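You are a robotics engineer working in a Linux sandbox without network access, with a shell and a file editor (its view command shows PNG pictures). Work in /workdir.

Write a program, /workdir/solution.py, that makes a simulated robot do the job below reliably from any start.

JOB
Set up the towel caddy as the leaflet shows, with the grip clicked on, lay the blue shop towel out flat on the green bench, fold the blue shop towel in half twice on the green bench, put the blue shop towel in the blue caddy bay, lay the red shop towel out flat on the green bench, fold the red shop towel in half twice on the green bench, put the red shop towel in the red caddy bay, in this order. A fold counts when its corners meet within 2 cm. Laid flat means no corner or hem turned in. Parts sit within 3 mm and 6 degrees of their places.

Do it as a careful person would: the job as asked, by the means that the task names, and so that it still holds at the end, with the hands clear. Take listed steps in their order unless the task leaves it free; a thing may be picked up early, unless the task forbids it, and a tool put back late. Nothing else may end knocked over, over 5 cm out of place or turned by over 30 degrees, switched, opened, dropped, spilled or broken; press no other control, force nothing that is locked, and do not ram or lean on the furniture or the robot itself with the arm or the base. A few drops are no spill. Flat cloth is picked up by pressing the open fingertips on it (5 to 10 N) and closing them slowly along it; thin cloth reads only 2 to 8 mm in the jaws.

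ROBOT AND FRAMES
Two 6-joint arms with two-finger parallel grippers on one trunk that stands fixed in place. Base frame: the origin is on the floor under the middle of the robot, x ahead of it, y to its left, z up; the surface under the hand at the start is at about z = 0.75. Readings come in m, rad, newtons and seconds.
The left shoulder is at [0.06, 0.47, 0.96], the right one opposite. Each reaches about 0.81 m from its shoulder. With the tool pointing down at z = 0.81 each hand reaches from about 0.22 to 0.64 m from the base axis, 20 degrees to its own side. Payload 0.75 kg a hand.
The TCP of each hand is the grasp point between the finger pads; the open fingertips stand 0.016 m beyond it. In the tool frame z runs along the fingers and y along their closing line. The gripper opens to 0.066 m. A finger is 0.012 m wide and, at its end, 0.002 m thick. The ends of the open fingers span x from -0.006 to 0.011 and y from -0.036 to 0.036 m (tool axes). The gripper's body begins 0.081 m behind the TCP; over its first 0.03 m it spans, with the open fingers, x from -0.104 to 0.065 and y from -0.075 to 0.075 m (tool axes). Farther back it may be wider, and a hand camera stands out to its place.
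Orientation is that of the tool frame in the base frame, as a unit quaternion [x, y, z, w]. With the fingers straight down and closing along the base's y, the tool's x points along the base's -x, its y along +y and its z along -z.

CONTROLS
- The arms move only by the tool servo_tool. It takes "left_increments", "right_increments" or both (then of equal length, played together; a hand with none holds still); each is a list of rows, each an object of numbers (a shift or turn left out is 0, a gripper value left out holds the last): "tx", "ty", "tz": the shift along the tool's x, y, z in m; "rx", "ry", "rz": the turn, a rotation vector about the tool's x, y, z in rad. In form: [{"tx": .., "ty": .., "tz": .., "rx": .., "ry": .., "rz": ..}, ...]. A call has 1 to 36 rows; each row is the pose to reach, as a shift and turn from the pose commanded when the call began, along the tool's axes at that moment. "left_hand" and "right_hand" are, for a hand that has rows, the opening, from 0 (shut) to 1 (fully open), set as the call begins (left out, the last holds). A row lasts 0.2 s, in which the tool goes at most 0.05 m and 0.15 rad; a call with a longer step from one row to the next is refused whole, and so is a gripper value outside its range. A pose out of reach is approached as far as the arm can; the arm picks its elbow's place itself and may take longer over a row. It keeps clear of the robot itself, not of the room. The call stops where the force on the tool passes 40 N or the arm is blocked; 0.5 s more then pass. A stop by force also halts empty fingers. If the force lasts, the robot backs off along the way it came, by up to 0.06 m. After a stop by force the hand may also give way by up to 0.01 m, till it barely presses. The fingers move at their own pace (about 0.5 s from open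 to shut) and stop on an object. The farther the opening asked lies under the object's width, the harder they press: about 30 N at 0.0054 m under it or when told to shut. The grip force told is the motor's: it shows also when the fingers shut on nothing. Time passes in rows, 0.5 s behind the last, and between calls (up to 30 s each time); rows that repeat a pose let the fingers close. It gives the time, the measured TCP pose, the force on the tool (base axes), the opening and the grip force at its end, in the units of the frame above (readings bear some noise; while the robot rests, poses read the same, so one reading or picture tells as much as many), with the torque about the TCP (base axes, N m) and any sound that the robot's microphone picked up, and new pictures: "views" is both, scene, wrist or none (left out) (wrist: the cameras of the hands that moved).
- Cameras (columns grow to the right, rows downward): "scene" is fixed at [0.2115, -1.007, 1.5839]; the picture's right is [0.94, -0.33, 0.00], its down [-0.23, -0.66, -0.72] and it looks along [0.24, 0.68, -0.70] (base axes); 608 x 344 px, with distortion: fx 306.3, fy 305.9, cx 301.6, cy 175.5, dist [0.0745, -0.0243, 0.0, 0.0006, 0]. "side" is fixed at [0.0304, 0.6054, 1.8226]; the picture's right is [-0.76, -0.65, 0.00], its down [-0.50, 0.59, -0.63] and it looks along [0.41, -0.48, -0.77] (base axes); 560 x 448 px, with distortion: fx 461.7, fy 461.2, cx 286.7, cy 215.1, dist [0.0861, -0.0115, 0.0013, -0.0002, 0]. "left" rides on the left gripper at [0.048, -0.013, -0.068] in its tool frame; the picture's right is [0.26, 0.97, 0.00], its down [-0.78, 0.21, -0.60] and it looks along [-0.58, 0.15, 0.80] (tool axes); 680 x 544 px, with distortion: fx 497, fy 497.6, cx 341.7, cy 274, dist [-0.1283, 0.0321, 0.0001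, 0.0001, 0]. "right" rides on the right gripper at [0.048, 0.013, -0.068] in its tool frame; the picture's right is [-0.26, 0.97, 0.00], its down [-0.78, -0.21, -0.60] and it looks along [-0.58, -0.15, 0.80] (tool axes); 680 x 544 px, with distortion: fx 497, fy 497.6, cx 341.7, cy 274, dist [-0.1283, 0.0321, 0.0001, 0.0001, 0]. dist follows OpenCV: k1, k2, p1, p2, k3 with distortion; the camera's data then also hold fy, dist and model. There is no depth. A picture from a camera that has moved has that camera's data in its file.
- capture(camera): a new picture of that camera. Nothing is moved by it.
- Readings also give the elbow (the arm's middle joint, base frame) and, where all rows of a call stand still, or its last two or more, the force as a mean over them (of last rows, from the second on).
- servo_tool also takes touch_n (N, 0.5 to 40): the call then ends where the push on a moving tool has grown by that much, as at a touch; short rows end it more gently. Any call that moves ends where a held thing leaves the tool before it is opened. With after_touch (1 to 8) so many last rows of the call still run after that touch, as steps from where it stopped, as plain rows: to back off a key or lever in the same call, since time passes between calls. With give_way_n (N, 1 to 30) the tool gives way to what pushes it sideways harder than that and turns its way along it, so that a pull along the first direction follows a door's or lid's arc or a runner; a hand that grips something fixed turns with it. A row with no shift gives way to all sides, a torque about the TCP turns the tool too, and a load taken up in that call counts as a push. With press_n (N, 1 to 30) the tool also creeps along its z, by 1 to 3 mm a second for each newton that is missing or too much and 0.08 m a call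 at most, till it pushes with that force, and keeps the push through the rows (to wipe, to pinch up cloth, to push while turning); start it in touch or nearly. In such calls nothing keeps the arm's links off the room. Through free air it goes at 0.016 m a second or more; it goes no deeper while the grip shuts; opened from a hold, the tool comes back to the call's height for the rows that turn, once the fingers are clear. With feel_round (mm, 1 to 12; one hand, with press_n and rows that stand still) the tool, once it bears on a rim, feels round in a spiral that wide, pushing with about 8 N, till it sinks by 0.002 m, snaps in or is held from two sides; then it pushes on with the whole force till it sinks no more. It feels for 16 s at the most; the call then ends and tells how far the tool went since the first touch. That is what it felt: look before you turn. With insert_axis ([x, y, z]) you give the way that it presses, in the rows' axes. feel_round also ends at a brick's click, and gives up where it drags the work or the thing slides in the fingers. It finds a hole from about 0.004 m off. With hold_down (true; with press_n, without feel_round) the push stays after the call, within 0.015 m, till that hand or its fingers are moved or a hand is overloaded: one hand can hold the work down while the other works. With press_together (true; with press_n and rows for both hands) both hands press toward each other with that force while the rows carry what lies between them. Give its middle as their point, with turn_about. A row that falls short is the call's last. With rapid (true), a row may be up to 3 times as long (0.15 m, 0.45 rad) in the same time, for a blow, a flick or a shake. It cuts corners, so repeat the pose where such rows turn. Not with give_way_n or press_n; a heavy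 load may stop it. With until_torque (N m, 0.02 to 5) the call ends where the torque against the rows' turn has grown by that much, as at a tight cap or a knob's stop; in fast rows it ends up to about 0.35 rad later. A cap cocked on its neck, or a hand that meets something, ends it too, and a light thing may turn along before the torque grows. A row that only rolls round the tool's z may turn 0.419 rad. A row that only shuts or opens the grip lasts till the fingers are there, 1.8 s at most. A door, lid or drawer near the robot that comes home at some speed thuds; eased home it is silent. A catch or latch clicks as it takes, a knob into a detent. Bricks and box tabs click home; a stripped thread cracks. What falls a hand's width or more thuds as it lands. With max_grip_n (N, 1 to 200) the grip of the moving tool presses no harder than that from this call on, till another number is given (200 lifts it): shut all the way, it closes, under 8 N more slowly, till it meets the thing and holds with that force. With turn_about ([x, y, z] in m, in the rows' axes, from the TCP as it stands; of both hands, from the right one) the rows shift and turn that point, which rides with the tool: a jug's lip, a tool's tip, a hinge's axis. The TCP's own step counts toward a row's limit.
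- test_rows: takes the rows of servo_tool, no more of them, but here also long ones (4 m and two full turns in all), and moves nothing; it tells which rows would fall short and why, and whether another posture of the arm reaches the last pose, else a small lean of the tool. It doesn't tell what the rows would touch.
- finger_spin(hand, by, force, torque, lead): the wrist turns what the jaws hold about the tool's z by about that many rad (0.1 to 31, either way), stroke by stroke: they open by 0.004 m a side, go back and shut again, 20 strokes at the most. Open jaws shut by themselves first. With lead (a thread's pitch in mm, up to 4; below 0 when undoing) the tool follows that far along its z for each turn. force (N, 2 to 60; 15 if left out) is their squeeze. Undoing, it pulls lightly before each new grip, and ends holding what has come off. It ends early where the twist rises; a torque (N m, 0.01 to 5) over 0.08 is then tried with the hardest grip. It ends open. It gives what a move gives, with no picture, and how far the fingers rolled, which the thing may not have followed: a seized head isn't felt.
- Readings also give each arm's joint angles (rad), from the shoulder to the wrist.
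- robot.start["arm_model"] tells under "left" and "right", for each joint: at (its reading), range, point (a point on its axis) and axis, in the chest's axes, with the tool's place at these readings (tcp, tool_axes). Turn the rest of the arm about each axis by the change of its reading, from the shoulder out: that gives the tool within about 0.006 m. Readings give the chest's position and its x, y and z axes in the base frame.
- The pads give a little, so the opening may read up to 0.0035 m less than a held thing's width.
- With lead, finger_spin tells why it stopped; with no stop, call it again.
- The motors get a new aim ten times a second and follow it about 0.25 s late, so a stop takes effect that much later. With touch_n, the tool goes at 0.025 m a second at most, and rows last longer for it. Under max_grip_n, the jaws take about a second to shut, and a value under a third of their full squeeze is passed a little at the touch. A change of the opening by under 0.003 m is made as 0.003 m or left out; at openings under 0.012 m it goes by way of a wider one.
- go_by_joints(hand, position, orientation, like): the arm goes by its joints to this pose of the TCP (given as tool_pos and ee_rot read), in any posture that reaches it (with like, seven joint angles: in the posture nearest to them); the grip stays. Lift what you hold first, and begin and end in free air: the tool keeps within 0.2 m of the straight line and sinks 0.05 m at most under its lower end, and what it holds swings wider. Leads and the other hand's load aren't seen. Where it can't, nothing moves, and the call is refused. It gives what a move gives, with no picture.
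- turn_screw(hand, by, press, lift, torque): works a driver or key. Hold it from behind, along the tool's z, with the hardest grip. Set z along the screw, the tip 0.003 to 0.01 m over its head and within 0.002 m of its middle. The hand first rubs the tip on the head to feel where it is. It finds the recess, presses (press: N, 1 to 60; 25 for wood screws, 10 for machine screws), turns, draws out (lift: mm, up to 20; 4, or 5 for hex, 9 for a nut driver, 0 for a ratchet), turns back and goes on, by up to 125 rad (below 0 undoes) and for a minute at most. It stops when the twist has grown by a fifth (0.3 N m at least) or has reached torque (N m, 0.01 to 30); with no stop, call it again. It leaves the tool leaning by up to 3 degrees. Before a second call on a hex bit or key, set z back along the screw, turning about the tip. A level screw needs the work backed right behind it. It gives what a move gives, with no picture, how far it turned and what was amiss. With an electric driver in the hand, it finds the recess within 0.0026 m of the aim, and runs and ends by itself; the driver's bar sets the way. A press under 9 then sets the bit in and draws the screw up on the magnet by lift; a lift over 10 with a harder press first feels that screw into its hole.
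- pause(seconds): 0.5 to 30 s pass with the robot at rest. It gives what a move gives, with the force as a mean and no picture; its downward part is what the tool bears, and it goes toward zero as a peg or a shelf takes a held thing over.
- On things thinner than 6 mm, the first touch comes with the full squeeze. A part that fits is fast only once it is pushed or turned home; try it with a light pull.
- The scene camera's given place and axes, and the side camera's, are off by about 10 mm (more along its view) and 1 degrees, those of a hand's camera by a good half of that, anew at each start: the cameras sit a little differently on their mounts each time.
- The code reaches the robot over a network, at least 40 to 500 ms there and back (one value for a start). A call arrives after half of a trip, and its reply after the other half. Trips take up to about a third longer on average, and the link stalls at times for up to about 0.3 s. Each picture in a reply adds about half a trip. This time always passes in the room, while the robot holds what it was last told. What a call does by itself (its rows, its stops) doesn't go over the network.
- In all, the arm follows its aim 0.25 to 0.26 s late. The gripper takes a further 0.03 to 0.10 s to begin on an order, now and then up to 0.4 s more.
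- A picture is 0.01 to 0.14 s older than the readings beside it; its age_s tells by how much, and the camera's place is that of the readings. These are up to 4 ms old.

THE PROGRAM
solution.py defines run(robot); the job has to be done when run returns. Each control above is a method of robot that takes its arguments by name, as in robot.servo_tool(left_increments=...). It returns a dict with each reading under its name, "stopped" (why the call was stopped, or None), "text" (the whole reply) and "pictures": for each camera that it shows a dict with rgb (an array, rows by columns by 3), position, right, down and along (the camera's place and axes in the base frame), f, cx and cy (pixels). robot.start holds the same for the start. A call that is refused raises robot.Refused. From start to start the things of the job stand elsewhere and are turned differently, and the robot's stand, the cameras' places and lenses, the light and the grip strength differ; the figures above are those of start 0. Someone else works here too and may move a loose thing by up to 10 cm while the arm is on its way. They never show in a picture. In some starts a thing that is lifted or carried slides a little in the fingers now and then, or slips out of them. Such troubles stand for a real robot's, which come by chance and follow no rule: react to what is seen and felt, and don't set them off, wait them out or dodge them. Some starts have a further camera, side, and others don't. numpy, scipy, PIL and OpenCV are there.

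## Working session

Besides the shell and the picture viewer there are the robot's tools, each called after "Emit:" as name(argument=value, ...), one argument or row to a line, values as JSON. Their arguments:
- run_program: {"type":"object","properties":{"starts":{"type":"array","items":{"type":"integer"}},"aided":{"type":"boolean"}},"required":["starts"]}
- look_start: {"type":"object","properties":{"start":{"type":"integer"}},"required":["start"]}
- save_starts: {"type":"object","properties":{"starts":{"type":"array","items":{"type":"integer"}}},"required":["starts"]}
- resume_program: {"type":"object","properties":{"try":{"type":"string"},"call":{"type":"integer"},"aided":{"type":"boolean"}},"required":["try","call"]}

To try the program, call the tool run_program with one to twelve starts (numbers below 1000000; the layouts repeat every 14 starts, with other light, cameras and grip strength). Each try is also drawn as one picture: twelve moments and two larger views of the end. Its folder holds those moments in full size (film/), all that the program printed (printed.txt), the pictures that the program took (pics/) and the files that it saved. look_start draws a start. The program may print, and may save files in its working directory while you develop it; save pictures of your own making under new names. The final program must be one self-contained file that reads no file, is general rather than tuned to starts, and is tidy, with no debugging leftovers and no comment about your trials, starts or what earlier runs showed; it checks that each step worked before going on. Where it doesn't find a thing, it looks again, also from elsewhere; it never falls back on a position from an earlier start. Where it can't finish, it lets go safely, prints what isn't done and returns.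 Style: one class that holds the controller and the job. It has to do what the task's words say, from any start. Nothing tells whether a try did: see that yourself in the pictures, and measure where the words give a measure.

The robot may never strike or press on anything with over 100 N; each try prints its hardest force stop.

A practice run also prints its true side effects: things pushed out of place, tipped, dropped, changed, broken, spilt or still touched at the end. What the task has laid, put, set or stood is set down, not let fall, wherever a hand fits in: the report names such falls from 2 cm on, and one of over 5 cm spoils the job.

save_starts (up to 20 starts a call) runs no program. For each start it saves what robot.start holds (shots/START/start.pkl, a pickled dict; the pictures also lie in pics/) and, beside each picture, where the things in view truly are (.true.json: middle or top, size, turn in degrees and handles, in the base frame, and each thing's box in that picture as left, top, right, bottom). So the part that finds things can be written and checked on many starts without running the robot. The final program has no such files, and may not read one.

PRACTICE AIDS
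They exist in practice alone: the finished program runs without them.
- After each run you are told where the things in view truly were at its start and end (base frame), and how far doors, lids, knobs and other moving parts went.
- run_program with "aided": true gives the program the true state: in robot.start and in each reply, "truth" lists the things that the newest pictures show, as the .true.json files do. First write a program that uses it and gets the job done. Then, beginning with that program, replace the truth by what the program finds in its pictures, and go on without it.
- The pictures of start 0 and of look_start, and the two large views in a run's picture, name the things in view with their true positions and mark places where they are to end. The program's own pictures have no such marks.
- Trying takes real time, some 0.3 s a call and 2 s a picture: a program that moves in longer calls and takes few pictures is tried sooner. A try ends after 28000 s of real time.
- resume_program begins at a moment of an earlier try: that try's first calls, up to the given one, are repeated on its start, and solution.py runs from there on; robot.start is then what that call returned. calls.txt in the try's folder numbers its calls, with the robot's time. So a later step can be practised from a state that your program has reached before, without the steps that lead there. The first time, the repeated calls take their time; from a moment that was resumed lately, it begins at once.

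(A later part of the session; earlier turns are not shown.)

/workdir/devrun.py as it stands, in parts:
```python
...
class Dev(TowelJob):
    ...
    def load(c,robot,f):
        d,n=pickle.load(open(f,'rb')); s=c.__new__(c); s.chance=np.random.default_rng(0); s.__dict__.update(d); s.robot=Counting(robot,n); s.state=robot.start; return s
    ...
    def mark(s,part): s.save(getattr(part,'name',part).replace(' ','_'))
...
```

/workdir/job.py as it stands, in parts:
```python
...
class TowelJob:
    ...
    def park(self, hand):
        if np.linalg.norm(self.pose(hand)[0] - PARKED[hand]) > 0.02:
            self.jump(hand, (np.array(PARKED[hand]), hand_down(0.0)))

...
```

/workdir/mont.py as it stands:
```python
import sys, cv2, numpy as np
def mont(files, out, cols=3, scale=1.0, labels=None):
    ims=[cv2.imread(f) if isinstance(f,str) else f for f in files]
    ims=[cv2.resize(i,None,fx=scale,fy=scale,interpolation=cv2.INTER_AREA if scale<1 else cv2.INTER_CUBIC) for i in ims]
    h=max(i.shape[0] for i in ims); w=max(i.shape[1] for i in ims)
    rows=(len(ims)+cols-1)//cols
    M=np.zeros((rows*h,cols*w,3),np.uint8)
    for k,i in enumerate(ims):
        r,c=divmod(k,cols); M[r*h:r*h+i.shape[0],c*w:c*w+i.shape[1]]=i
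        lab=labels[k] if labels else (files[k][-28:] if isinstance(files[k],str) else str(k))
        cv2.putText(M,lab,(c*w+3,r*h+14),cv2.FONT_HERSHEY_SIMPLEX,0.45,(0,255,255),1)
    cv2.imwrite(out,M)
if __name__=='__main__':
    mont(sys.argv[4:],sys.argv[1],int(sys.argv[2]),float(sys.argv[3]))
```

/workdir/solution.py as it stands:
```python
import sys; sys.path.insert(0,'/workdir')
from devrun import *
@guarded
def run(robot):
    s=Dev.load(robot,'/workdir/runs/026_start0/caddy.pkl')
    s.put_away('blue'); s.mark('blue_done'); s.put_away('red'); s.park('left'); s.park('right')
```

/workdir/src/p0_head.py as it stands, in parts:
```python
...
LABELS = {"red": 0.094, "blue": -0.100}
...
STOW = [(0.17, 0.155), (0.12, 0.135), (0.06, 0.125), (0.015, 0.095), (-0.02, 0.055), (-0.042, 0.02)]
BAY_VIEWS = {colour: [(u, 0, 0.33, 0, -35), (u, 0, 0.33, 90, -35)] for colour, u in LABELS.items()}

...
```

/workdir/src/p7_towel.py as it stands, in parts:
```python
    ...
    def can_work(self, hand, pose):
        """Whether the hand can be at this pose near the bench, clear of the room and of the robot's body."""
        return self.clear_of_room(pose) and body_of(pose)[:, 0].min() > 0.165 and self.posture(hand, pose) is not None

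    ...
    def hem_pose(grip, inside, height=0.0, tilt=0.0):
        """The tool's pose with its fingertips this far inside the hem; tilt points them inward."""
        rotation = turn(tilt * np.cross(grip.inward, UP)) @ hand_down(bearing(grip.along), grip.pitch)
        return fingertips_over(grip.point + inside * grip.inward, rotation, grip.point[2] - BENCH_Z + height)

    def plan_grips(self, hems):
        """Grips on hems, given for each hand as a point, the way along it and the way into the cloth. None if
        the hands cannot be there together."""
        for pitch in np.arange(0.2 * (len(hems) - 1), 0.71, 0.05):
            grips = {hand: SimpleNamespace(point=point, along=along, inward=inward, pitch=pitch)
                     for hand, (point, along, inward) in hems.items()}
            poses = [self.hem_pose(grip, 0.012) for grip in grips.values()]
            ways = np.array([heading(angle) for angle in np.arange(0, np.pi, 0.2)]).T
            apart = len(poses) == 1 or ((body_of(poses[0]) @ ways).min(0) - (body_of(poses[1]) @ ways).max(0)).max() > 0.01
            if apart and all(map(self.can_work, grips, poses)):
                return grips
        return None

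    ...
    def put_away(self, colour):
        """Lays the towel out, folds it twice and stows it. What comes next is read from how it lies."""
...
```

```bash
cd /workdir && cat src/p6_towel_vision.py devrun.py so.py lg.sh build.py
```

```text
    # ---------------------------------------------------------------- seeing a towel

    def views_of(self, place, distance=0.42):
        """Views of a place on the bench from three sides."""
        views = []
        for hand, slant in TOWEL_VIEWS:
            self.park(HANDS[hand == "left"])
            pose = self.vantage(hand, at(place, 0), distance, slant)
            if pose is not None and self.try_jump(hand, pose):
                views.append(self.look(hand))
        return views

    @staticmethod
    def votes_for(colour, view, points):
        """1 where the view shows cloth at the points, -1 where it shows the ground, else 0."""
        pixels = pixels_of(view, points)
        seen, cloth, green, wood = (sample(view.masks[kind], pixels) for kind in ("seen", colour, "green", "wood"))
        return cv2.GaussianBlur(seen * (cloth - np.maximum(green, wood) * (1 - cloth)), (0, 0), 0.8)

    def outline_towel(self, colour, views, place, height=0.001):
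        """The towel's footprint and its outline, anticlockwise in steps of a millimetre. None if there is none.

        A raised edge lies elsewhere in each view, a flat one doesn't; blur is that spread, in mm.
        """
        points = grid(np.subtract(place[:2], 0.3), np.add(place[:2], 0.3), 0.001, height)
        votes = np.array([self.votes_for(colour, view, points) for view in views])
        outer = (votes.max(0) > 0.3) & (points[..., 0] < 0.82) & (points[..., 1] < 0.53)
        inner = outer & (votes.min(0) > -0.3)
        most = cv2.morphologyEx((outer & (votes.mean(0) > 0.05)).astype(np.uint8), cv2.MORPH_OPEN, np.ones((3, 3)))
        contour = max(cv2.findContours(most, cv2.RETR_EXTERNAL, cv2.CHAIN_APPROX_NONE)[0], key=cv2.contourArea,
                      default=None)
        if contour is None or cv2.contourArea(contour) < 8000:
            return None
        most = cv2.drawContours(np.zeros_like(most), [contour], 0, 1, -1) > 0
        ring = ndimage.gaussian_filter1d(contour[:, 0, ::-1].astype(float), 1.2, axis=0, mode="wrap")
        lengths = np.r_[0, np.cumsum(np.linalg.norm(np.diff(ring, axis=0, append=ring[:1]), axis=1))]
        ring = np.transpose([np.interp(np.arange(lengths[-1] - 0.5), lengths[:-1], x, period=lengths[-1])
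                             for x in ring.T])
        outward = unit(np.roll(ring, -4, 0) - np.roll(ring, 4, 0))[:, ::-1] * [1, -1]
        blur = sum(ndimage.map_coordinates((outer & ~inner).astype(np.float32), (ring + k * outward).T, order=1)
                   for k in range(-7, 8))
        outline = at(points[0, 0], 0) + 0.001 * np.c_[ring + 0.5 * outward, np.zeros(len(ring))]
        return SimpleNamespace(colour=colour, points=points, inner=inner & most, outer=outer, outline=outline,
                               blur=blur, area=most.sum() * 1e-6, centre=at(points[most].mean(0), 0))

    def find_towel(self, colour, guess=None):
        """Looks for the towel, first where it is expected."""
        for place in ([] if guess is None else [guess]) + TOWEL_PLACES:
            for _ in range(3):
                views = self.views_of(place)
                towel = self.outline_towel(colour, views, place) if views else None
                if not towel:
                    break
                if np.linalg.norm(towel.centre[:2] - place[:2]) < 0.06 + max(0.0, 0.05 - towel.area):
                    return self.seen(towel, views)
                place = towel.centre
        raise JobError(f"the {colour} towel is not to be seen")

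    def unmoved(self, towel, view, point):
        """Whether the view shows the towel round this point as it was mapped."""
        near = np.linalg.norm(towel.points[..., :2] - point[:2], axis=2) < 0.045
        votes = self.votes_for(towel.colour, view, towel.points)
        cloth = votes[near & ndimage.binary_erosion(towel.inner, iterations=4)]
        ground = votes[near & ~ndimage.binary_dilation(towel.outer, iterations=4)]
        self.log("unmoved", len(cloth), (cloth < -0.5).mean(), len(ground), (ground > 0.5).mean() if len(ground) else 0)
        return (cloth < -0.5).sum() <= 0.12 * len(cloth) and (ground > 0.5).sum() <= 0.35 * len(ground)

    @staticmethod
    def corners_of(towel):
        """The outline's corners, each with its two legs and with how unlike a flat corner of the cloth it is."""
        def shifted(steps):
            return np.roll(towel.outline, -steps, 0)

        ahead, behind = unit(shifted(22) - shifted(5)), unit(shifted(-22) - shifted(-5))
        sine = np.cross(ahead, behind)[:, 2]
        angle = np.arctan2(sine, (ahead * behind).sum(1)) % (2 * np.pi)
        tips = shifted(5) + ahead * (np.cross(shifted(-5) - shifted(5), behind)[:, 2] / np.maximum(sine, 0.3))[:, None]
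        blunt = np.linalg.norm(tips - towel.outline, axis=1)
        tip_blur, leg_blur = (ndimage.uniform_filter1d(towel.blur, size, mode="wrap") for size in (13, 45))
        doubt = np.abs(angle - np.pi / 2) / 0.45 + np.maximum(blunt - 0.002, 0) / 0.003 + tip_blur / 4 + leg_blur / 4
        best = np.flatnonzero(doubt == ndimage.minimum_filter1d(doubt, 61, mode="wrap"))
        return sorted((SimpleNamespace(index=k, point=towel.outline[k], ahead=ahead[k], behind=behind[k], doubt=doubt[k])
                       for k in best), key=lambda corner: corner.doubt)

    @staticmethod
    def quad_of(towel):
        """The towel as a four-sided figure: its corners anticlockwise, and each side's length and blur."""
        angle = np.radians(cv2.minAreaRect(towel.outline[:, :2].astype(np.float32))[2])
        tips = [int(np.argmax(towel.outline @ heading(angle + (k + 0.5) * np.pi / 2))) for k in range(4)]
        corners = towel.outline[tips]
        blurs = [np.roll(towel.blur, -start)[:(end - start) % len(towel.blur) + 1].mean()
                 for start, end in zip(tips, np.roll(tips, -1))]
        return SimpleNamespace(corners=corners, blurs=np.array(blurs),
                               sides=np.linalg.norm(np.roll(corners, -1, 0) - corners, axis=1))

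    def folds_of(self, towel):
        """How often the towel is neatly folded in half, as far as its outline tells. None if it lies otherwise."""
        quad = self.quad_of(towel)
        if np.abs(quad.sides - SIDE).max() < 0.024 and towel.area > 0.91 * SIDE ** 2 and quad.blurs.max() < 3.5:
            return 0
        for folds, width in ((1, SIDE), (2, SIDE / 2)):
            if np.abs(np.sort(quad.sides) - [SIDE / 2, SIDE / 2, width, width]).max() < 0.015:
                return folds
        return None
import sys,pickle,time,os; sys.path.insert(0,'/workdir')
from job import *
del run
import job
np.set_printoptions(linewidth=200,suppress=True,precision=4,legacy='1.25')
r=np.radians
SKIP=('left_','right_','chest','time_s','stops so','left joints allow','right joints allow')
class Counting:
    """robot proxy that counts calls"""
    def __init__(s,robot,n=0): s._r=robot; s.n=n; s.start=robot.start; s.Refused=robot.Refused; s.truth=None; s.t=0
    def __getattr__(s,k):
        f=getattr(s._r,k)
        def g(*a,**kw):
            s.n+=1; o=f(*a,**kw)
            if o.get('truth'): s.truth=o['truth']
            s.t=o.get('time_s',s.t)
            odd=[l[:400] for l in o.get('text','').split('\n') if l and not l.startswith(SKIP)]
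            if odd and k not in ('capture','test_rows'): print(f'[{s.n}] TEXT',odd,file=open('log.txt','a'))
            return o
        return g
def tidy(x):
    if isinstance(x,np.ndarray): return tidy(x.tolist())
    if isinstance(x,(list,tuple)): return [tidy(y) for y in x]
    if isinstance(x,dict): return {k:tidy(y) for k,y in x.items()}
    if isinstance(x,(float,np.floating)): return float(f'{x:.3g}') if abs(x)<1 and abs(x)>=5e-4 else round(float(x),1)
    return x
class Dev(TowelJob):
    def log(s,*a):
        with open('log.txt','a') as f: print(f'[{s.robot.n} {s.robot.t:.0f}s]',*map(tidy,a),file=f)
    def save(s,name):
        d={k:v for k,v in s.__dict__.items() if k not in ('robot','state')}
        pickle.dump((d,s.robot.n),open(name+'.pkl','wb')); s.log('saved',name,'call',s.robot.n)
    @classmethod
    def load(c,robot,f):
        d,n=pickle.load(open(f,'rb')); s=c.__new__(c); s.chance=np.random.default_rng(0); s.__dict__.update(d); s.robot=Counting(robot,n); s.state=robot.start; return s
    def follow(s,paths,*a,**k):
        o=super().follow(paths,*a,**k)
        m={h:gap(p[-1],s.pose(h)) for h,p in paths.items()}
        if o or any(np.abs(x[:3]).max()>.005 for x in m.values()): s.log('MISS',o,{h:(x[:3]*1000).round().tolist() for h,x in m.items()})
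        return o
    def rel(s,pose):
        p=compose(invert(s.caddy),pose); return (p[0]*1000).round(1).tolist(),np.degrees(turn_of(p[1])).round(1).tolist()
    def txt(s): return txt(s)
    def seen(s,towel,views):
        t=s.robot.truth and s.true(towel.colour+' shop towel'); q=s.quad_of(towel)
        s.log('SEEN',towel.colour,'area',towel.area/SIDE**2,'sides',(q.sides*1000).round().astype(int),'blur',q.blurs.round(1),'doubt',[round(c.doubt,1) for c in s.corners_of(towel)[:5]],
              'TRUE',t and ((np.array(t['own_corners'])*1000-[0,0,750]).round().astype(int),t['lies_open']))
        cv2.imwrite(f'o_{s.robot.n:03d}.png',draw_towel(s,towel,views,t)); return towel
    def mark(s,part): s.save(getattr(part,'name',part).replace(' ','_'))
    def look(s,hand):
        v=super().look(hand); os.makedirs('views',exist_ok=True)
        pickle.dump((strip(v),s.caddy,getattr(s,'held',None),s.robot.truth),open(f'views/{s.robot.n:03d}.pkl','wb')); return v
    def true(s,name):
        T=s.robot.truth; T=T['things'] if isinstance(T,dict) else T
        for t in T:
            if t['name']==name: return t
import traceback
def guarded(f):
    def run(robot):
        try: f(robot)
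        except Exception:
            open('log.txt','a').write(traceback.format_exc()); print('FAILED see log')
    return run
def tw(s,c='blue',cam='side'):
    o=s.robot.capture(camera=cam); t=s.true(c+' shop towel')
    s.log(c,t and (t['own_corners'],t['lies_open'],t['top_z'])); return t
def tip_pose(point,R,h=0.0):
    return (at(point,h)-R@[0.0039,0,0.0155],R)
def pinch(s,grips,opening=0.5,force=7,**kw):
    s.move({h:(p[0]+0.03*UP,p[1]) for h,p in grips.items()},grip={h:opening for h in grips})
    paths={h:[(p[0]+z*UP,p[1]) for z in (0.018,0.008,0.002,0,0,0,0)] for h,p in grips.items()}
    s.follow(paths,forces={h:np.outer([0,0,0,.4,.8,1,1],-force*UP) for h in grips})
    for h in grips: s.log(h,'pressed',gap(grips[h],s.pose(h))*1000,s.state[h+'_contact_force'])
    s.hold(list(grips),1,grip={h:0 for h in grips},**kw)
    for h in grips: s.log(h,'shut',gap(grips[h],s.pose(h))*1000,s.width(h),s.state[h+'_gripper_force'])
def ortho(views,centre,half=0.24,step=0.0008,h=0.001):
    G=grid(np.array(centre[:2])-half,np.array(centre[:2])+half,step,h); acc=0; w=0
    for v in views:
        px=pixels_of(v,G); m=(sample(v.masks['seen'],px)>0.99)*(1.0 if v is views[0] else 1e-3)+1e-7; acc=acc+sample(v.rgb,px)*m[...,None]; w=w+m
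    return np.ascontiguousarray(np.clip(acc/w[...,None],0,255).astype(np.uint8)[::-1,::-1,::-1])
def snap(s,hand,centre,c='blue',d=0.42,half=0.24,two=False):
    centre=at(centre,0); V=[]
    for spin in (3,-1.5 if hand=='right' else 1.5)[:1+two]:
        s.jump(hand,s.vantage(hand,centre,d,(0,0),spin)); V.append(s.look(hand))
    step=half/300; im=ortho(V,centre,half,step); t=s.robot.truth and s.true(c+' shop towel')
    if t:
        s.log(c,t['own_corners'],t['lies_open'],t['top_z'])
        for k,p in enumerate(t['own_corners']):
            u=(int((centre[1]+half-p[1])/step),int((centre[0]+half-p[0])/step)); cv2.circle(im,u,3,(0,255,255),1); cv2.putText(im,str(k),(u[0]+6,u[1]),0,0.4,(0,255,255))
    cv2.imwrite(f'o_{s.robot.n:03d}.png',im); return t
def corners(s,c='blue'):
    C=np.array(s.true(c+' shop towel')['own_corners']); C[:,2]=.75; return C
def two(x,z,half,yc=0.0,lean=0,pitch=10):
    """both hands holding a hem along y, closing along x; lean>0: fingers point to +x. x,z are of the fingertips"""
    out={}
    for h,sd in (('left',1),('right',-1)):
        R=turn([0,-r(lean),0])@hand_down(-sd*np.pi/2,r(pitch)); out[h]=tip_pose([x,yc+sd*half],R,z)
    return out
def seq(*L): return {h:[l[h] for l in L] for h in L[0]}
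def hemgrips(A,B,inward,inset=0.016,w=0.03,out=0.004,pitch=10):
    """A left corner, B right corner"""
    G={}; e=unit(B-A); n=np.cross(UP,e); n*=np.sign(n@inward)
    for h,P,d in (('left',A,e),('right',B,-e)):
        G[h]=tip_pose(P+d*inset+n*(w/2-out),hand_down(bearing(d),r(pitch)))
    return G
def scoop(s,h,edge_pt,n,R0,w=0.036,out=0.008,tilt=0,force=4,steps=4,still=1.0,log=True):
    """edge_pt on the hem, n inward. R0 vertical hand with tool y along +-n. tilt>0: fingers point inward."""
    R=turn(np.cross(n,UP)*r(tilt))@R0; y=R[:,1]*np.sign(R[:,1]@n)
    def at_width(wk):
        outer=at(edge_pt,0)+n*(-out+(w-wk)*(0.5+0.5*still)*np.cos(r(tilt)))
        return (outer+y*wk/2-R@[.0039,0,.0155]+UP*.002*np.sin(r(tilt)),R)
    P=at_width(w); s.jump(h,(P[0]+.08*UP,R)); s.move({h:(P[0]+0.03*UP,R)},grip={h:w/JAW})
    s.follow({h:[(P[0]+z*UP,R) for z in (0.018,0.008,0.002,0,0,0)]},forces={h:np.outer([0,0,0,.4,.8,1],-force*UP)})
    s.log('pressed',gap(P,s.pose(h))[:3]*1000)
    if log: s.look(h)
    for wk in np.linspace(w,0.006,steps+1)[1:]:
        P=at_width(wk); s.follow({h:[P]},forces={h:-force*UP},grip={h:wk/JAW if wk>.0061 else 0},max_grip_n=30)
        if log and wk<w*.6 and wk>.0061: s.look(h)
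    s.log('shut',gap(P,s.pose(h))[:3]*1000,s.width(h),s.state[h+'_gripper_force'])
    if log: s.look(h)
    return P
def tip_of(P): return P[0]+P[1]@[.0039,0,.0155]
def arc(P,d,D,lean=0,end=.008,pitch=0):
    out=[]
    for f,hh in ((.1,.11),(.3,.29),(.5,.40),(.7,.31),(.87,.16),(.97,.05),(1,0)):
        R=turn(np.cross(UP,d)*r(lean)*max(0,2*f-1))@P[1]@turn([0,-r(pitch)*min(1,2*f),0])
        out.append(tip_pose(tip_of(P)+d*D*f,R,hh*D+end*f))
    return out
def aim(s,hand,target,d,az,tilt,spin0=None):
    """tool pose whose camera looks at target from distance d, looking toward bearing az, tilt from vertical"""
    arm=s.arms[hand]; best=None
    for spin in sorted(np.arange(-3.1,3.15,.15),key=lambda a:abs(wrap(a-(spin0 or 0)))):
        R=turn(-tilt*heading(az+np.pi/2))@turn([0,0,az+spin+np.pi/2])@np.diag([1.,-1,-1])
        P=compose((target-d*R[:,2],R),invert(arm.mount)); q=s.posture(hand,P,.1)
        body=P[0]+np.array(list(itertools.product((-.105,.07),(-.075,.075),(-.081,-.14))))@P[1].T
        tips=P[0]+np.array([[0,.036,.016],[0,-.036,.016]])@P[1].T
        if q is not None and s.clear_of_room(P) and body[:,2].min()>.835 and tips[:,2].min()>.80 and P[0][0]>.2: return P
def strip(v):
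    import copy; w=copy.copy(v); w.rgb=np.clip(v.rgb,0,255).astype(np.uint8); w.masks={'seen':v.masks['seen']>0}; return w
def txt(s): return [l[:200] for l in s.state['text'].split('\n') if l and not l.startswith(SKIP)]
def cp(s,u,v,z,yaw=0,pitch=0):
    R=hand_down(r(yaw),r(pitch)); return compose(s.caddy,(np.array([u,v,z])/1000-R@[.0039,0,.0155],R))
def where(s,h='right'): return (tip_of(compose(invert(s.caddy),s.pose(h)))*1000).round(1)
def tr(s,*names):
    s.robot.capture(camera='side')
    for n in names:
        t=s.true(n); c=s.true('towel caddy'); s.log(n,t and ((np.array(t['centre'])-[*c['centre'][:2],.75])@turn([0,0,r(c['yaw']+90)])*1000,t['yaw']-c['yaw'],t['tilt'],t['foot_top_z']),c['centre'],c['yaw'])
X=np.array([1.,0,0]); Y=np.array([0,1.,0])
def pat(s,h,p,force=8,yaw=0,pitch=0,z=.002):
    P=tip_pose(p,hand_down(r(yaw),r(pitch)),z)
    s.jump(h,raised(P,.07)); s.move({h:raised(P,.03)},grip={h:0})
    s.follow({h:[raised(P,z) for z in (.018,.008,.002,0,0,0,0)]},forces={h:np.outer([0,0,0,.4,.8,1,1],-force*UP)})
    s.log('pat',gap(P,s.pose(h))[:3]*1000); s.move({h:raised(P,.07)})
def cs(s,c='blue'):
    t=tw(s,c); C=np.array(t['own_corners']); return C
def slide(s,h,p0,yaw0,p1,yaw1,force=3,n=14,opening=1.0,z=.002):
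    P=tip_pose(p0,hand_down(r(yaw0)),z); Q=tip_pose(p1,hand_down(r(yaw1)),z)
    s.jump(h,raised(P,.07)); s.move({h:raised(P,.03)},grip={h:opening})
    s.follow({h:[raised(P,z) for z in (.018,.008,.002,0,0)]},forces={h:np.outer([0,0,0,.5,1],-force*UP)})
    s.log('down',gap(P,s.pose(h))[:3]*1000)
    s.follow({h:[blend(P,Q,k/n) for k in range(1,n+1)]+[Q]},forces={h:-force*UP})
    s.log('slid',gap(Q,s.pose(h))*1000); s.move({h:raised(Q,.07)})
def low(point,R,h=0.0):
    """tool pose with the fingertips' middle over point and their lowest corner at height h"""
    P=tip_pose(point,R,h); return raised(P,.005*abs(R[2,0]))
def scoop2(s,G,n,w=0.036,out=0.008,tilt=4,force=4,steps=4,jump=True):
    """G: hand -> (point on hem, R0)"""
    def at_width(h,wk):
        R=turn(np.cross(n,UP)*r(tilt))@G[h][1]
        return low(G[h][0]+n*(-out+w-wk/2),R,wk/2*np.sin(r(tilt)))
    P={h:at_width(h,w) for h in G}
    if jump:
        for h in G: s.jump(h,nudge(P[h],np.r_[0,.03*(1 if h=='left' else -1),.08,0,0,0]))
    s.move({h:raised(P[h],.03) for h in G},grip={h:w/JAW for h in G})
    s.follow({h:[raised(P[h],z) for z in (0.018,0.008,0.002,0,0,0)] for h in G},forces={h:np.outer([0,0,0,.4,.8,1],-force*UP) for h in G})
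    s.log('pressed',[gap(P[h],s.pose(h))[:3]*1000 for h in G])
    for wk in np.linspace(w,0.006,steps+1)[1:]:
        P={h:at_width(h,wk) for h in G}; s.follow({h:[P[h]] for h in G},forces={h:-force*UP for h in G},grip={h:wk/JAW if wk>.0061 else 0 for h in G},max_grip_n=30)
    s.hold(list(G),2)
    s.log('shut',[(gap(P[h],s.pose(h))[:3]*1000,s.width(h)) for h in G])
    return P
def arc2(P,T,lean=20,end=.008,shape=((.1,.11),(.3,.29),(.5,.40),(.7,.31),(.87,.16),(.97,.05),(1,0))):
    a=tip_of(P); d=np.r_[(T-a)[:2],0]; D=np.linalg.norm(d)
    return [low(a+d*f,turn(np.cross(UP,d/D)*r(lean)*max(0,2*f-1))@P[1],hh*D+end*f) for f,hh in shape]
def views3(s,c=(.41,-.02),d=.42):
    V=[]
    for h,L in (('left',(((-.3,.5),2.0),((-.35,-.45),0.5))),('right',(((-.3,-.5),-2.0),))):
        for slant,spin in L:
            P=s.vantage(h,at(c,0),d,slant,spin)
            s.log(h,slant,spin,P is not None and (compose(P,s.arms[h].mount)[0]))
            if P is not None and s.try_jump(h,P): V.append(s.look(h))
        s.park(h)
    return V
def views3(s,c=(.41,-.02),d=.43,h='left',park=True):
    V=[]
    for slant,spin in (((.3,.6),2.5),((-.6,.25),-1.0),((-.1,-.45),1.5)):
        P=s.vantage(h,at(c,0),d,slant,spin)
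        s.log(h,slant,spin,P is not None and (compose(P,s.arms[h].mount)[0]-at(c,0)))
        if P is not None and s.try_jump(h,P): V.append(s.look(h))
    if park: s.park(h)
    step=.25/300; im=ortho(V,at(c,0),.25,step); t=tw(s)
    cv2.imwrite(f'o_{s.robot.n:03d}.png',im)
    return V,t
def cpinch(s,G,w=.026,inset=.018,pitch=15,force=6):
    """G: hand->(corner, inward angle)"""
    P={h:low(np.array([*c[:2],0])+inset*heading(a),hand_down(a,r(pitch))) for h,(c,a) in G.items()}
    for h in P: s.jump(h,raised(P[h],.09))
    pinch(s,P,w/JAW,force=force,max_grip_n=30)
    return P
def both(x,z,half,yaw,pitch=10,yc=-.02):
    return {h:tip_pose([x,yc+sd*half],hand_down(-sd*r(yaw),r(pitch)),z) for h,sd in (('left',1),('right',-1))}

def draw_towel(s,towel,views,t=None,half=.2):
    c=towel.centre; step=half/200; im=ortho(views[::-1],c,half,step); im=np.clip(im*1.25,0,255).astype(np.uint8)
    uv=lambda p:(int(round((c[1]+half-p[1])/step-1)),int(round((c[0]+half-p[0])/step-1)))
    cols=cv2.applyColorMap(np.clip(towel.blur/7*255,0,255).astype(np.uint8)[:,None],cv2.COLORMAP_JET)[:,0]
    for p,q in list(zip(towel.outline,cols))[::5]: cv2.circle(im,uv(p),0,q.tolist(),-1)
    for k in s.corners_of(towel)[:5]:
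        if k.doubt<5: u=uv(k.point); cv2.putText(im,f'{k.doubt:.1f}',(u[0]+4,u[1]+14),0,.4,(255,255,255))
    for k,p in enumerate(t['own_corners'] if t else []):
        u=uv(p); cv2.circle(im,u,3,(0,255,255),1); cv2.putText(im,str(k),(u[0]+5,u[1]-3),0,0.35,(0,255,255))
    cv2.putText(im,f'{c[0]:.2f},{c[1]:.2f}'+(f' {t["lies_open"]}' if t else ''),(5,392),0,.4,(255,255,255))
    return im
import sys,glob,os,cv2
from mont import mont
fs=sum([sorted(glob.glob(f'/workdir/runs/{k}*/o_*.png')) for k in sys.argv[1].split(',')],[])
if len(sys.argv)>4: fs=eval('fs['+sys.argv[4]+']')
mont(fs,'/workdir/v/a.png',int(sys.argv[2]),float(sys.argv[3]),[f.split('/')[-2][:3]+f.split('/')[-2][9:]+' '+os.path.basename(f)[2:-4] for f in fs]); print(len(fs))
#!/bin/bash
# lg.sh RUN pattern [width]
for d in /workdir/runs/$1*; do echo "== $(basename $d)"; grep -E "${2:-.}" $d/log.txt | cut -c1-${3:-220}; done
import glob,sys
src=''.join(open(f).read() for f in sorted(glob.glob('/workdir/src/p*.py')))
open('/workdir/job.py','w').write(src)
if len(sys.argv)>1: open('/workdir/solution.py','w').write(src)
```

```bash
cd /workdir && python3 - <<'E'
import re
p='src/p0_head.py'; s=open(p).read()
s=s.replace("BAY_VIEWS = {colour: [(u, 0, 0.33, 0, -35), (u, 0, 0.33, 90, -35)] for colour, u in LABELS.items()}","BAY_VIEWS = {colour: [(u, 0, 0.33, 90, -35), (u, 0, 0.33, -135, -35)] for colour, u in LABELS.items()}")
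open(p,'w').write(s)
E
python3 build.py && python3 dry2.py | tail -5
```

```text
[118 161s] SEEN blue area 0.245 sides [136, 135, 136, 135] blur [0.1, 0.0, 0.0, 0.1] doubt [0.0, 0.0, 0.0, 0.1, 3.4] TRUE [[[320, 310, 1], [263, 245, 1], [245, 111, 1], [380, 222, 1]], 0.24]
[118 161s] STATE blue 2
[131 177s] scooped [[[-5.7, -1.1, -8.1], 0.002]]
[150 204s] SEEN blue area 0.24 sides [135, 134, 134, 134] blur [0.6, 1.9, 0.5, 2.0] doubt [0.5, 0.6, 0.6, 0.7] TRUE [[[320, 310, 1], [263, 245, 1], [245, 111, 1], [380, 222, 1]], 0.24]
```

Emit:
resume_program(
  try="026_start0",
  call=149,
  aided=true,
)

```text
start 0: the program ran to its end; ended at 449 s after 61 calls; force stops 0; side effects: none; picture: runs/034_start0/film.png
truly, at the start (base frame, m): towel caddy middle [0.417, -0.388, 0.772], turned -86.0 degrees; caddy divider middle [0.607, -0.374, 0.792], turned -86.0 degrees; blue name clip middle [0.28, -0.398, 0.776], turned -86.0 degrees; red name clip middle [0.375, -0.391, 0.776], turned -86.0 degrees; divider grip middle [0.467, -0.384, 0.769], turned -86.0 degrees; blue shop towel middle [0.297, 0.231, 0.768], its own corners [[0.32, 0.31, 0.751], [0.263, 0.245, 0.751], [0.245, 0.111, 0.751], [0.38, 0.222, 0.751]], 24% lying open; green bench top [0.52, -0.05, 0.75], turned -90.0 degrees; blue caddy bay top [0.318, -0.395, 0.756], turned -86.0 degrees; red shop towel middle [0.499, 0.257, 0.767], its own corners [[0.396, 0.22, 0.752], [0.456, 0.223, 0.751], [0.594, 0.3, 0.751], [0.478, 0.359, 0.751]], 28% lying open; red caddy bay top [0.511, -0.381, 0.756], turned -86.0 degrees
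truly, at the end (base frame, m): towel caddy middle [0.416, -0.388, 0.772], turned -86.0 degrees; caddy divider middle [0.416, -0.387, 0.792], turned -86.0 degrees; blue name clip middle [0.213, -0.404, 0.785], turned -86.0 degrees; red name clip middle [0.618, -0.372, 0.785], turned -86.0 degrees; divider grip middle [0.416, -0.387, 0.829], turned -86.0 degrees; blue shop towel middle [0.429, -0.008, 0.752], its own corners [[0.293, 0.135, 0.751], [0.296, -0.13, 0.763], [0.558, -0.148, 0.763], [0.561, 0.123, 0.752]], 96% lying open; green bench top [0.52, -0.05, 0.75], turned -90.0 degrees; blue caddy bay top [0.316, -0.395, 0.756], turned -86.0 degrees; red shop towel middle [0.499, 0.257, 0.767], its own corners [[0.396, 0.22, 0.752], [0.456, 0.223, 0.751], [0.594, 0.3, 0.751], [0.478, 0.359, 0.751]], 28% lying open; red caddy bay top [0.51, -0.381, 0.756], turned -86.0 degrees; towel caddy leaflet middle [0.759, -0.38, 0.883], turned -90.0 degrees
FAILED see log
```

```bash
cd /workdir; sed -n 1,200p runs/034_start0/log.txt | cut -c1-260; python3 so.py 034 4 0.8
```

```text
[164 364s] SEEN blue area 0.231 sides [211, 68, 230, 48] blur [5.9, 3.7, 5.6, 4.6] doubt [0.3, 1.0, 2.8, 3.0, 3.4] TRUE [[[320, 310, 1], [263, 245, 1], [245, 111, 1], [380, 222, 1]], 0.24]
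[164 364s] STATE blue None
[164 364s] saved blue_164 call 164
[164 364s] pairs [[3.8, [0.371, 0.205], [0.262, 0.111], False]]
[167 368s] unmoved 5205 0.0 47 0.0
[172 375s] slide left 13 49.5 0.0 0.00186
[182 395s] SEEN blue area 0.252 sides [50, 219, 64, 228] blur [7.2, 5.7, 1.4, 4.9] doubt [0.5, 1.1, 2.9, 3.0, 3.4] TRUE [[[278, 103, 1], [304, 4, 1], [395, -97, 1], [414, 77, 1]], 0.27]
[182 395s] pairs [[3.1, [0.418, 0.0604], [0.407, -0.0835], True]]
[186 403s] unmoved 2582 0.0 2796 0.0
[187 403s] unmoved 2397 0.0 3168 0.0
[190 409s] pinched [[[0.358, -0.382, -0.487], 0.0021], [[0.657, 2.6, 1.3], 0.0023]]
[191 413s] hanging [0.0021, 0.0022]
[204 438s] SEEN blue area 0.934 sides [260, 266, 271, 264] blur [1.7, 1.3, 0.8, 0.9] doubt [0.5, 1.4, 2.3, 3.2, 3.3] TRUE [[[293, 135, 1], [296, -130, 13], [558, -148, 13], [561, 123, 2]], 0.96]
[204 438s] STATE blue 0
[204 438s] saved blue_204 call 204
[208 446s] unmoved 2544 0.0 2770 0.0
[209 446s] unmoved 2458 0.0 2860 0.0
[210 448s] MISS None {'left': [-2.0, 1.0, -6.0], 'right': [-0.0, 0.0, 0.0]}
Traceback (most recent call last):
  File "/workdir/devrun.py", line 60, in run
    try: f(robot)
         ~^^^^^^^
  File "solution.py", line 6, in run
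    s.put_away('blue'); s.mark('blue_done'); s.put_away('red'); s.park('left'); s.park('right')
    ~~~~~~~~~~^^^^^^^^
  File "/workdir/job.py", line 1417, in put_away
    towel = self.fold(towel, SIDE / (folds + 1))
  File "/workdir/job.py", line 1357, in fold
    if self.scoop(towel, grips, 0.028, 0.07):
       ~~~~~~~~~~^^^^^^^^^^^^^^^^^^^^^^^^^^^
  File "/workdir/job.py", line 1240, in scoop
    self.touch_down(poses(bite + 0.008), 4)
    ~~~~~~~~~~~~~~~^^^^^^^^^^^^^^^^^^^^^^^^
  File "/workdir/job.py", line 1159, in touch_down
    self.follow({hand: [raised(pose, z) for z in (0.016, 0.007, 0.002, 0, 0, 0)] for hand, pose in poses.items()},
    ~~~~~~~~~~~^^^^^^^^^^^^^^^^^^^^^^^^^^^^^^^^^^^^^^^^^^^^^^^^^^^^^^^^^^^^^^^^^^^^^^^^^^^^^^^^^^^^^^^^^^^^^^^^^^^
  File "/workdir/devrun.py", line 37, in follow
    o=super().follow(paths,*a,**k)
  File "/workdir/job.py", line 411, in follow
    commands[hand], arm.way = self.commands(hand, path, np.broadcast_to(push, (len(path), 3)))
                              ~~~~~~~~~~~~~^^^^^^^^^^^^^^^^^^^^^^^^^^^^^^^^^^^^^^^^^^^^^^^^^^^
  File "/workdir/job.py", line 341, in commands
    raise JobError(f"the {hand} hand cannot reach {np.round(pose[0], 2)}")
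job.JobError: the left hand cannot reach [0.55 0.11 0.77]
3
```

View /workdir/v/a.png

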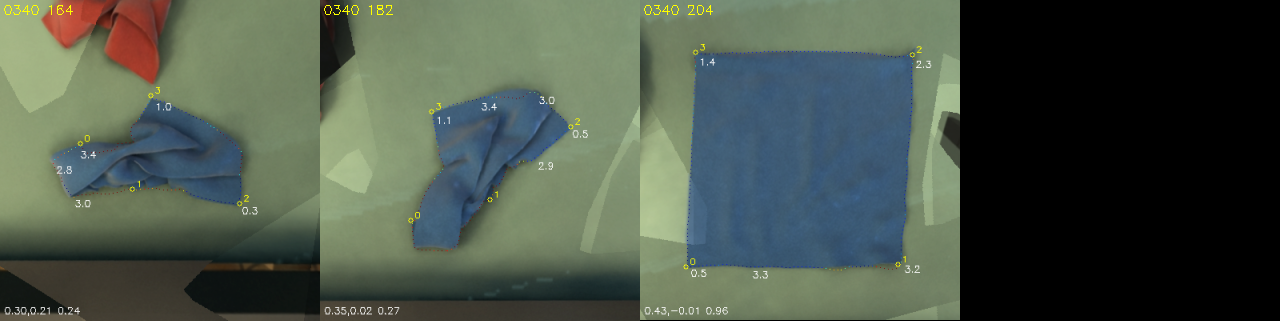

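```bash
cd /workdir && python3 - <<'E'
p='src/p7_towel.py'; s=open(p).read()
s=s.replace("""            if apart and all(map(self.can_work, grips, poses)):
                return grips
""","""            if apart and all(self.can_work(hand, self.hem_pose(grip, inside, 0, tilt)) for hand, grip in grips.items()
                             for inside, tilt in ((0.012, 0), (0.005, 0.1))):
                return grips
""")
open(p,'w').write(s)
E
python3 build.py && cat > solution.py <<'E'
import sys; sys.path.insert(0,'/workdir')
from devrun import *
@guarded
def run(robot):
    s=Dev.load(robot,'/workdir/runs/034_start0/blue_204.pkl')
    s.put_away('blue'); s.mark('blue_done'); s.put_away('red'); s.park('left'); s.park('right')
E
python3 dry2.py | tail -3
```

```text
job.JobError: the blue towel is not folded and stowed
```

Emit:
resume_program(
  try="034_start0",
  call=204,
  aided=true,
)

```text
start 0: the program ran to its end; ended at 1654 s after 618 calls; force stops 3, the hardest at 40 N; side effects: blue towel is still touched; picture: runs/035_start0/film.png
truly, at the start (base frame, m): towel caddy middle [0.417, -0.388, 0.772], turned -86.0 degrees; caddy divider middle [0.607, -0.374, 0.792], turned -86.0 degrees; blue name clip middle [0.28, -0.398, 0.776], turned -86.0 degrees; red name clip middle [0.375, -0.391, 0.776], turned -86.0 degrees; divider grip middle [0.467, -0.384, 0.769], turned -86.0 degrees; blue shop towel middle [0.297, 0.231, 0.768], its own corners [[0.32, 0.31, 0.751], [0.263, 0.245, 0.751], [0.245, 0.111, 0.751], [0.38, 0.222, 0.751]], 24% lying open; green bench top [0.52, -0.05, 0.75], turned -90.0 degrees; blue caddy bay top [0.318, -0.395, 0.756], turned -86.0 degrees; red shop towel middle [0.499, 0.257, 0.767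], its own corners [[0.396, 0.22, 0.752], [0.456, 0.223, 0.751], [0.594, 0.3, 0.751], [0.478, 0.359, 0.751]], 28% lying open; red caddy bay top [0.511, -0.381, 0.756], turned -86.0 degrees
truly, at the end (base frame, m): towel caddy middle [0.416, -0.388, 0.772], turned -86.0 degrees; caddy divider middle [0.416, -0.387, 0.792], turned -86.0 degrees; blue name clip middle [0.213, -0.404, 0.785], turned -86.0 degrees; red name clip middle [0.618, -0.372, 0.785], turned -86.0 degrees; divider grip middle [0.416, -0.387, 0.829], turned -86.0 degrees; blue shop towel middle [0.492, 0.08, 0.768], its own corners [[0.445, 0.045, 0.751], [0.54, 0.104, 0.781], [0.447, 0.163, 0.756], [0.444, 0.104, 0.775]], 21% lying open; green bench top [0.52, -0.05, 0.75], turned -90.0 degrees; blue caddy bay top [0.316, -0.395, 0.756], turned -86.0 degrees; red shop towel middle [0.499, 0.257, 0.767], its own corners [[0.396, 0.22, 0.752], [0.456, 0.223, 0.751], [0.594, 0.3, 0.751], [0.478, 0.359, 0.751]], 28% lying open; red caddy bay top [0.51, -0.381, 0.756], turned -86.0 degrees; mug middle [0.39, -0.77, 0.972], turned -120.0 degrees; mug middle [0.57, -0.75, 0.972], turned -160.0 degrees
FAILED see log
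```

```bash
cd /workdir; grep -v -E "unmoved|saved" runs/035_start0/log.txt | head -60 | cut -c1-240; python3 so.py 035 6 0.6 :18
```

```text
[220 469s] SEEN blue area 0.933 sides [262, 266, 271, 264] blur [1.9, 0.7, 0.8, 1.4] doubt [0.7, 1.1, 2.0, 2.7, 2.9] TRUE [[[293, 135, 1], [296, -130, 13], [558, -148, 13], [561, 123, 2]], 0.96]
[220 469s] STATE blue 0
[232 489s] scooped [[[-3.5, 0.26, -1.0], 0.0022], [[-2.0, 0.412, 1.5], 0.0044]]
[244 511s] SEEN blue area 0.474 sides [122, 274, 125, 280] blur [1.5, 6.8, 2.8, 5.5] doubt [0.0, 2.2, 2.8, 3.9, 6.3] TRUE [[[287, 145, 1], [295, -123, 1], [288, -135, 15], [293, 138, 16]], 0.47]
[244 511s] STATE blue None
[244 511s] pairs [[4.5, [0.287, 0.127], [0.291, -0.115], True]]
[252 524s] pinched [[[1.7, 1.6, 0.204], 0.0022], [[2.2, -0.921, 2.2], 0.0019]]
[253 527s] hanging [0.0022, 0.0018]
[266 552s] SEEN blue area 0.845 sides [271, 266, 269, 217] blur [0.6, 1.0, 5.0, 1.0] doubt [0.0, 0.3, 0.4, 2.1, 3.5] TRUE [[[328, 145, 1], [304, -129, 2], [573, -151, 1], [499, 107, 6]], 0.87]
[266 552s] STATE blue None
[266 552s] pairs [[0.616, [0.328, 0.127], [0.305, -0.111], True], [1.7, [0.32, -0.128], [0.555, -0.152], False], [3.5, [0.345, 0.141], [0.529, 0.118], False]]
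[274 566s] pinched [[[1.6, 1.6, -0.914], 0.0022], [[1.8, 0.522, 1.6], 0.0023]]
[275 569s] hanging [0.0022, 0.0022]
[288 594s] SEEN blue area 0.963 sides [261, 272, 264, 274] blur [1.0, 1.7, 1.0, 5.1] doubt [0.9, 1.7, 2.0, 2.1, 3.6] TRUE [[[559, 122, 16], [559, -152, 14], [295, -152, 6], [298, 121, 6]], 0.99]
[288 594s] STATE blue None
[288 594s] pairs [[3.2, [0.297, 0.105], [0.296, -0.135], True], [4.1, [0.541, 0.123], [0.314, 0.12], False], [4.9, [0.31, -0.152], [0.541, -0.153], False]]
[296 607s] pinched [[[1.8, 1.1, -0.537], 0.0019], [[1.4, -1.1, 1.5], 0.0016]]
[297 610s] hanging [0.0016, 0.0016]
[310 636s] SEEN blue area 0.914 sides [276, 260, 269, 254] blur [0.1, 0.6, 0.4, 0.5] doubt [0.2, 0.3, 0.3, 0.8, 3.4] TRUE [[[327, 141, 1], [305, -135, 1], [553, -151, 3], [570, 120, 1]], 0.94]
[310 636s] STATE blue None
[310 636s] pairs [[0.702, [0.565, 0.103], [0.55, -0.133], True], [1.2, [0.312, 0.125], [0.294, -0.119], True], [1.7, [0.33, 0.14], [0.551, 0.121], False]]
[318 654s] pinched [[[0.944, -0.423, -0.977], 0.0022], [[0.228, 2.4, 1.6], 0.005]]
[319 657s] hanging [0.0022, 0.0023]
[332 682s] SEEN blue area 0.892 sides [278, 253, 277, 240] blur [0.0, 1.2, 1.8, 1.3] doubt [0.3, 0.9, 1.9, 3.4, 3.4] TRUE [[[342, 140, 1], [319, -136, 1], [561, -153, 5], [570, 121, 4]], 0.91]
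[332 682s] STATE blue None
[332 682s] pairs [[1.0, [0.327, 0.126], [0.307, -0.118], True], [3.9, [0.322, -0.135], [0.544, -0.148], False]]
[340 696s] pinched [[[0.216, -0.295, -0.529], 0.0025], [[3.1, -1.3, 1.5], 0.0027]]
[341 699s] hanging [0.0025, 0.0027]
[354 724s] SEEN blue area 0.778 sides [274, 212, 265, 210] blur [6.4, 1.7, 1.7, 1.5] doubt [0.5, 0.8, 3.3, 3.5, 4.0] TRUE [[[533, 97, 6], [537, -143, 10], [336, -148, 12], [356, 128, 15]], 0.78]
[354 724s] STATE blue None
[354 724s] pairs [[2.7, [0.366, 0.127], [0.543, 0.118], False]]
[354 724s] pairs [[3.1, [0.366, 0.127], [0.543, 0.118], False]]
[354 724s] pairs [[3.5, [0.366, 0.127], [0.543, 0.118], False]]
[360 734s] pinched [[[-1.4, 0.404, -0.72], 0.0022]]
[361 739s] hanging [0.002]
[382 780s] SEEN blue area 0.417 sides [342, 56, 290, 37] blur [1.9, 8.3, 8.8, 6.9] doubt [2.7, 2.7, 3.0, 3.6, 3.7] TRUE [[[429, 69, 1], [218, 124, 15], [475, 155, 1], [556, 119, 3]], 0.42]
[382 780s] STATE blue None
[382 780s] pairs []
[389 794s] pinched [[[-0.771, 2.9, 2.0], 0.0023]]
[390 798s] hanging [0.0023]
[410 836s] SEEN blue area 0.354 sides [220, 124, 157, 118] blur [5.5, 7.4, 6.4, 2.4] doubt [0.9, 2.7, 3.0, 3.5, 4.7] TRUE [[[458, -138, 5], [309, -139, 17], [351, -86, 14], [496, -65, 1]], 0.37]
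[410 836s] STATE blue None
[410 836s] pairs []
[417 850s] pinched [[[0.118, 1.9, 2.3], 0.004]]
[418 855s] hanging [0.0032]
[438 892s] SEEN blue area 0.223 sides [94, 198, 90, 133] blur [11.9, 5.1, 12.2, 11.6] doubt [2.8, 3.7, 5.7, 6.4, 7.3] TRUE [[[490, -134, 20], [429, -97, 23], [399, -44, 9], [436, -122, 1]], 0.22]
[438 892s] STATE blue None
[438 892s] pairs []
[444 903s] pinched [[[2.6, 2.0, -0.314], 0.002]]
[445 907s] hanging [0.0019]
[466 949s] SEEN blue area 0.3 sides [90, 202, 82, 255] blur [6.8, 9.9, 4.2, 4.0] doubt [1.4, 2.1, 4.6, 4.7, 4.8] TRUE [[[302, 157, 16], [423, 75, 7], [540, 140, 1], [410, 106, 1]], 0.31]
[466 949s] STATE blue None
[466 949s] pairs [[5.5, [0.313, 0.161], [0.528, 0.126], False]]
[474 960s] slide left 13 -80.9 0.0 -0.000809
[484 981s] SEEN blue area 0.301 sides [102, 186, 80, 256] blur [8.0, 11.7, 4.5, 3.9] doubt [1.3, 2.7, 4.8, 4.9, 6.4] TRUE [[[403, 108, 16], [344, -26, 7], [428, -130, 1], [373, -7, 1]], 0.31]
[484 981s] pairs [[8.0, [0.41, 0.0955], [0.414, -0.116], True]]
[492 994s] pinched [[[-1.8, -0.0266, -0.637], 0.0024], [[-0.397, -0.373, 1.2], 0.0022]]
[493 998s] hanging [0.0024, 0.0021]
[506 1022s] SEEN blue area 0.35 sides [228, 46, 308, 158] blur [8.6, 0.5, 4.8, 3.0] doubt [1.3, 2.6, 3.3, 4.5, 4.5] TRUE [[[557, 117, 16], [450, 8, 5], [535, -177, 1], [499, 17, 2]], 0.37]
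[506 1022s] STATE blue None
18
```

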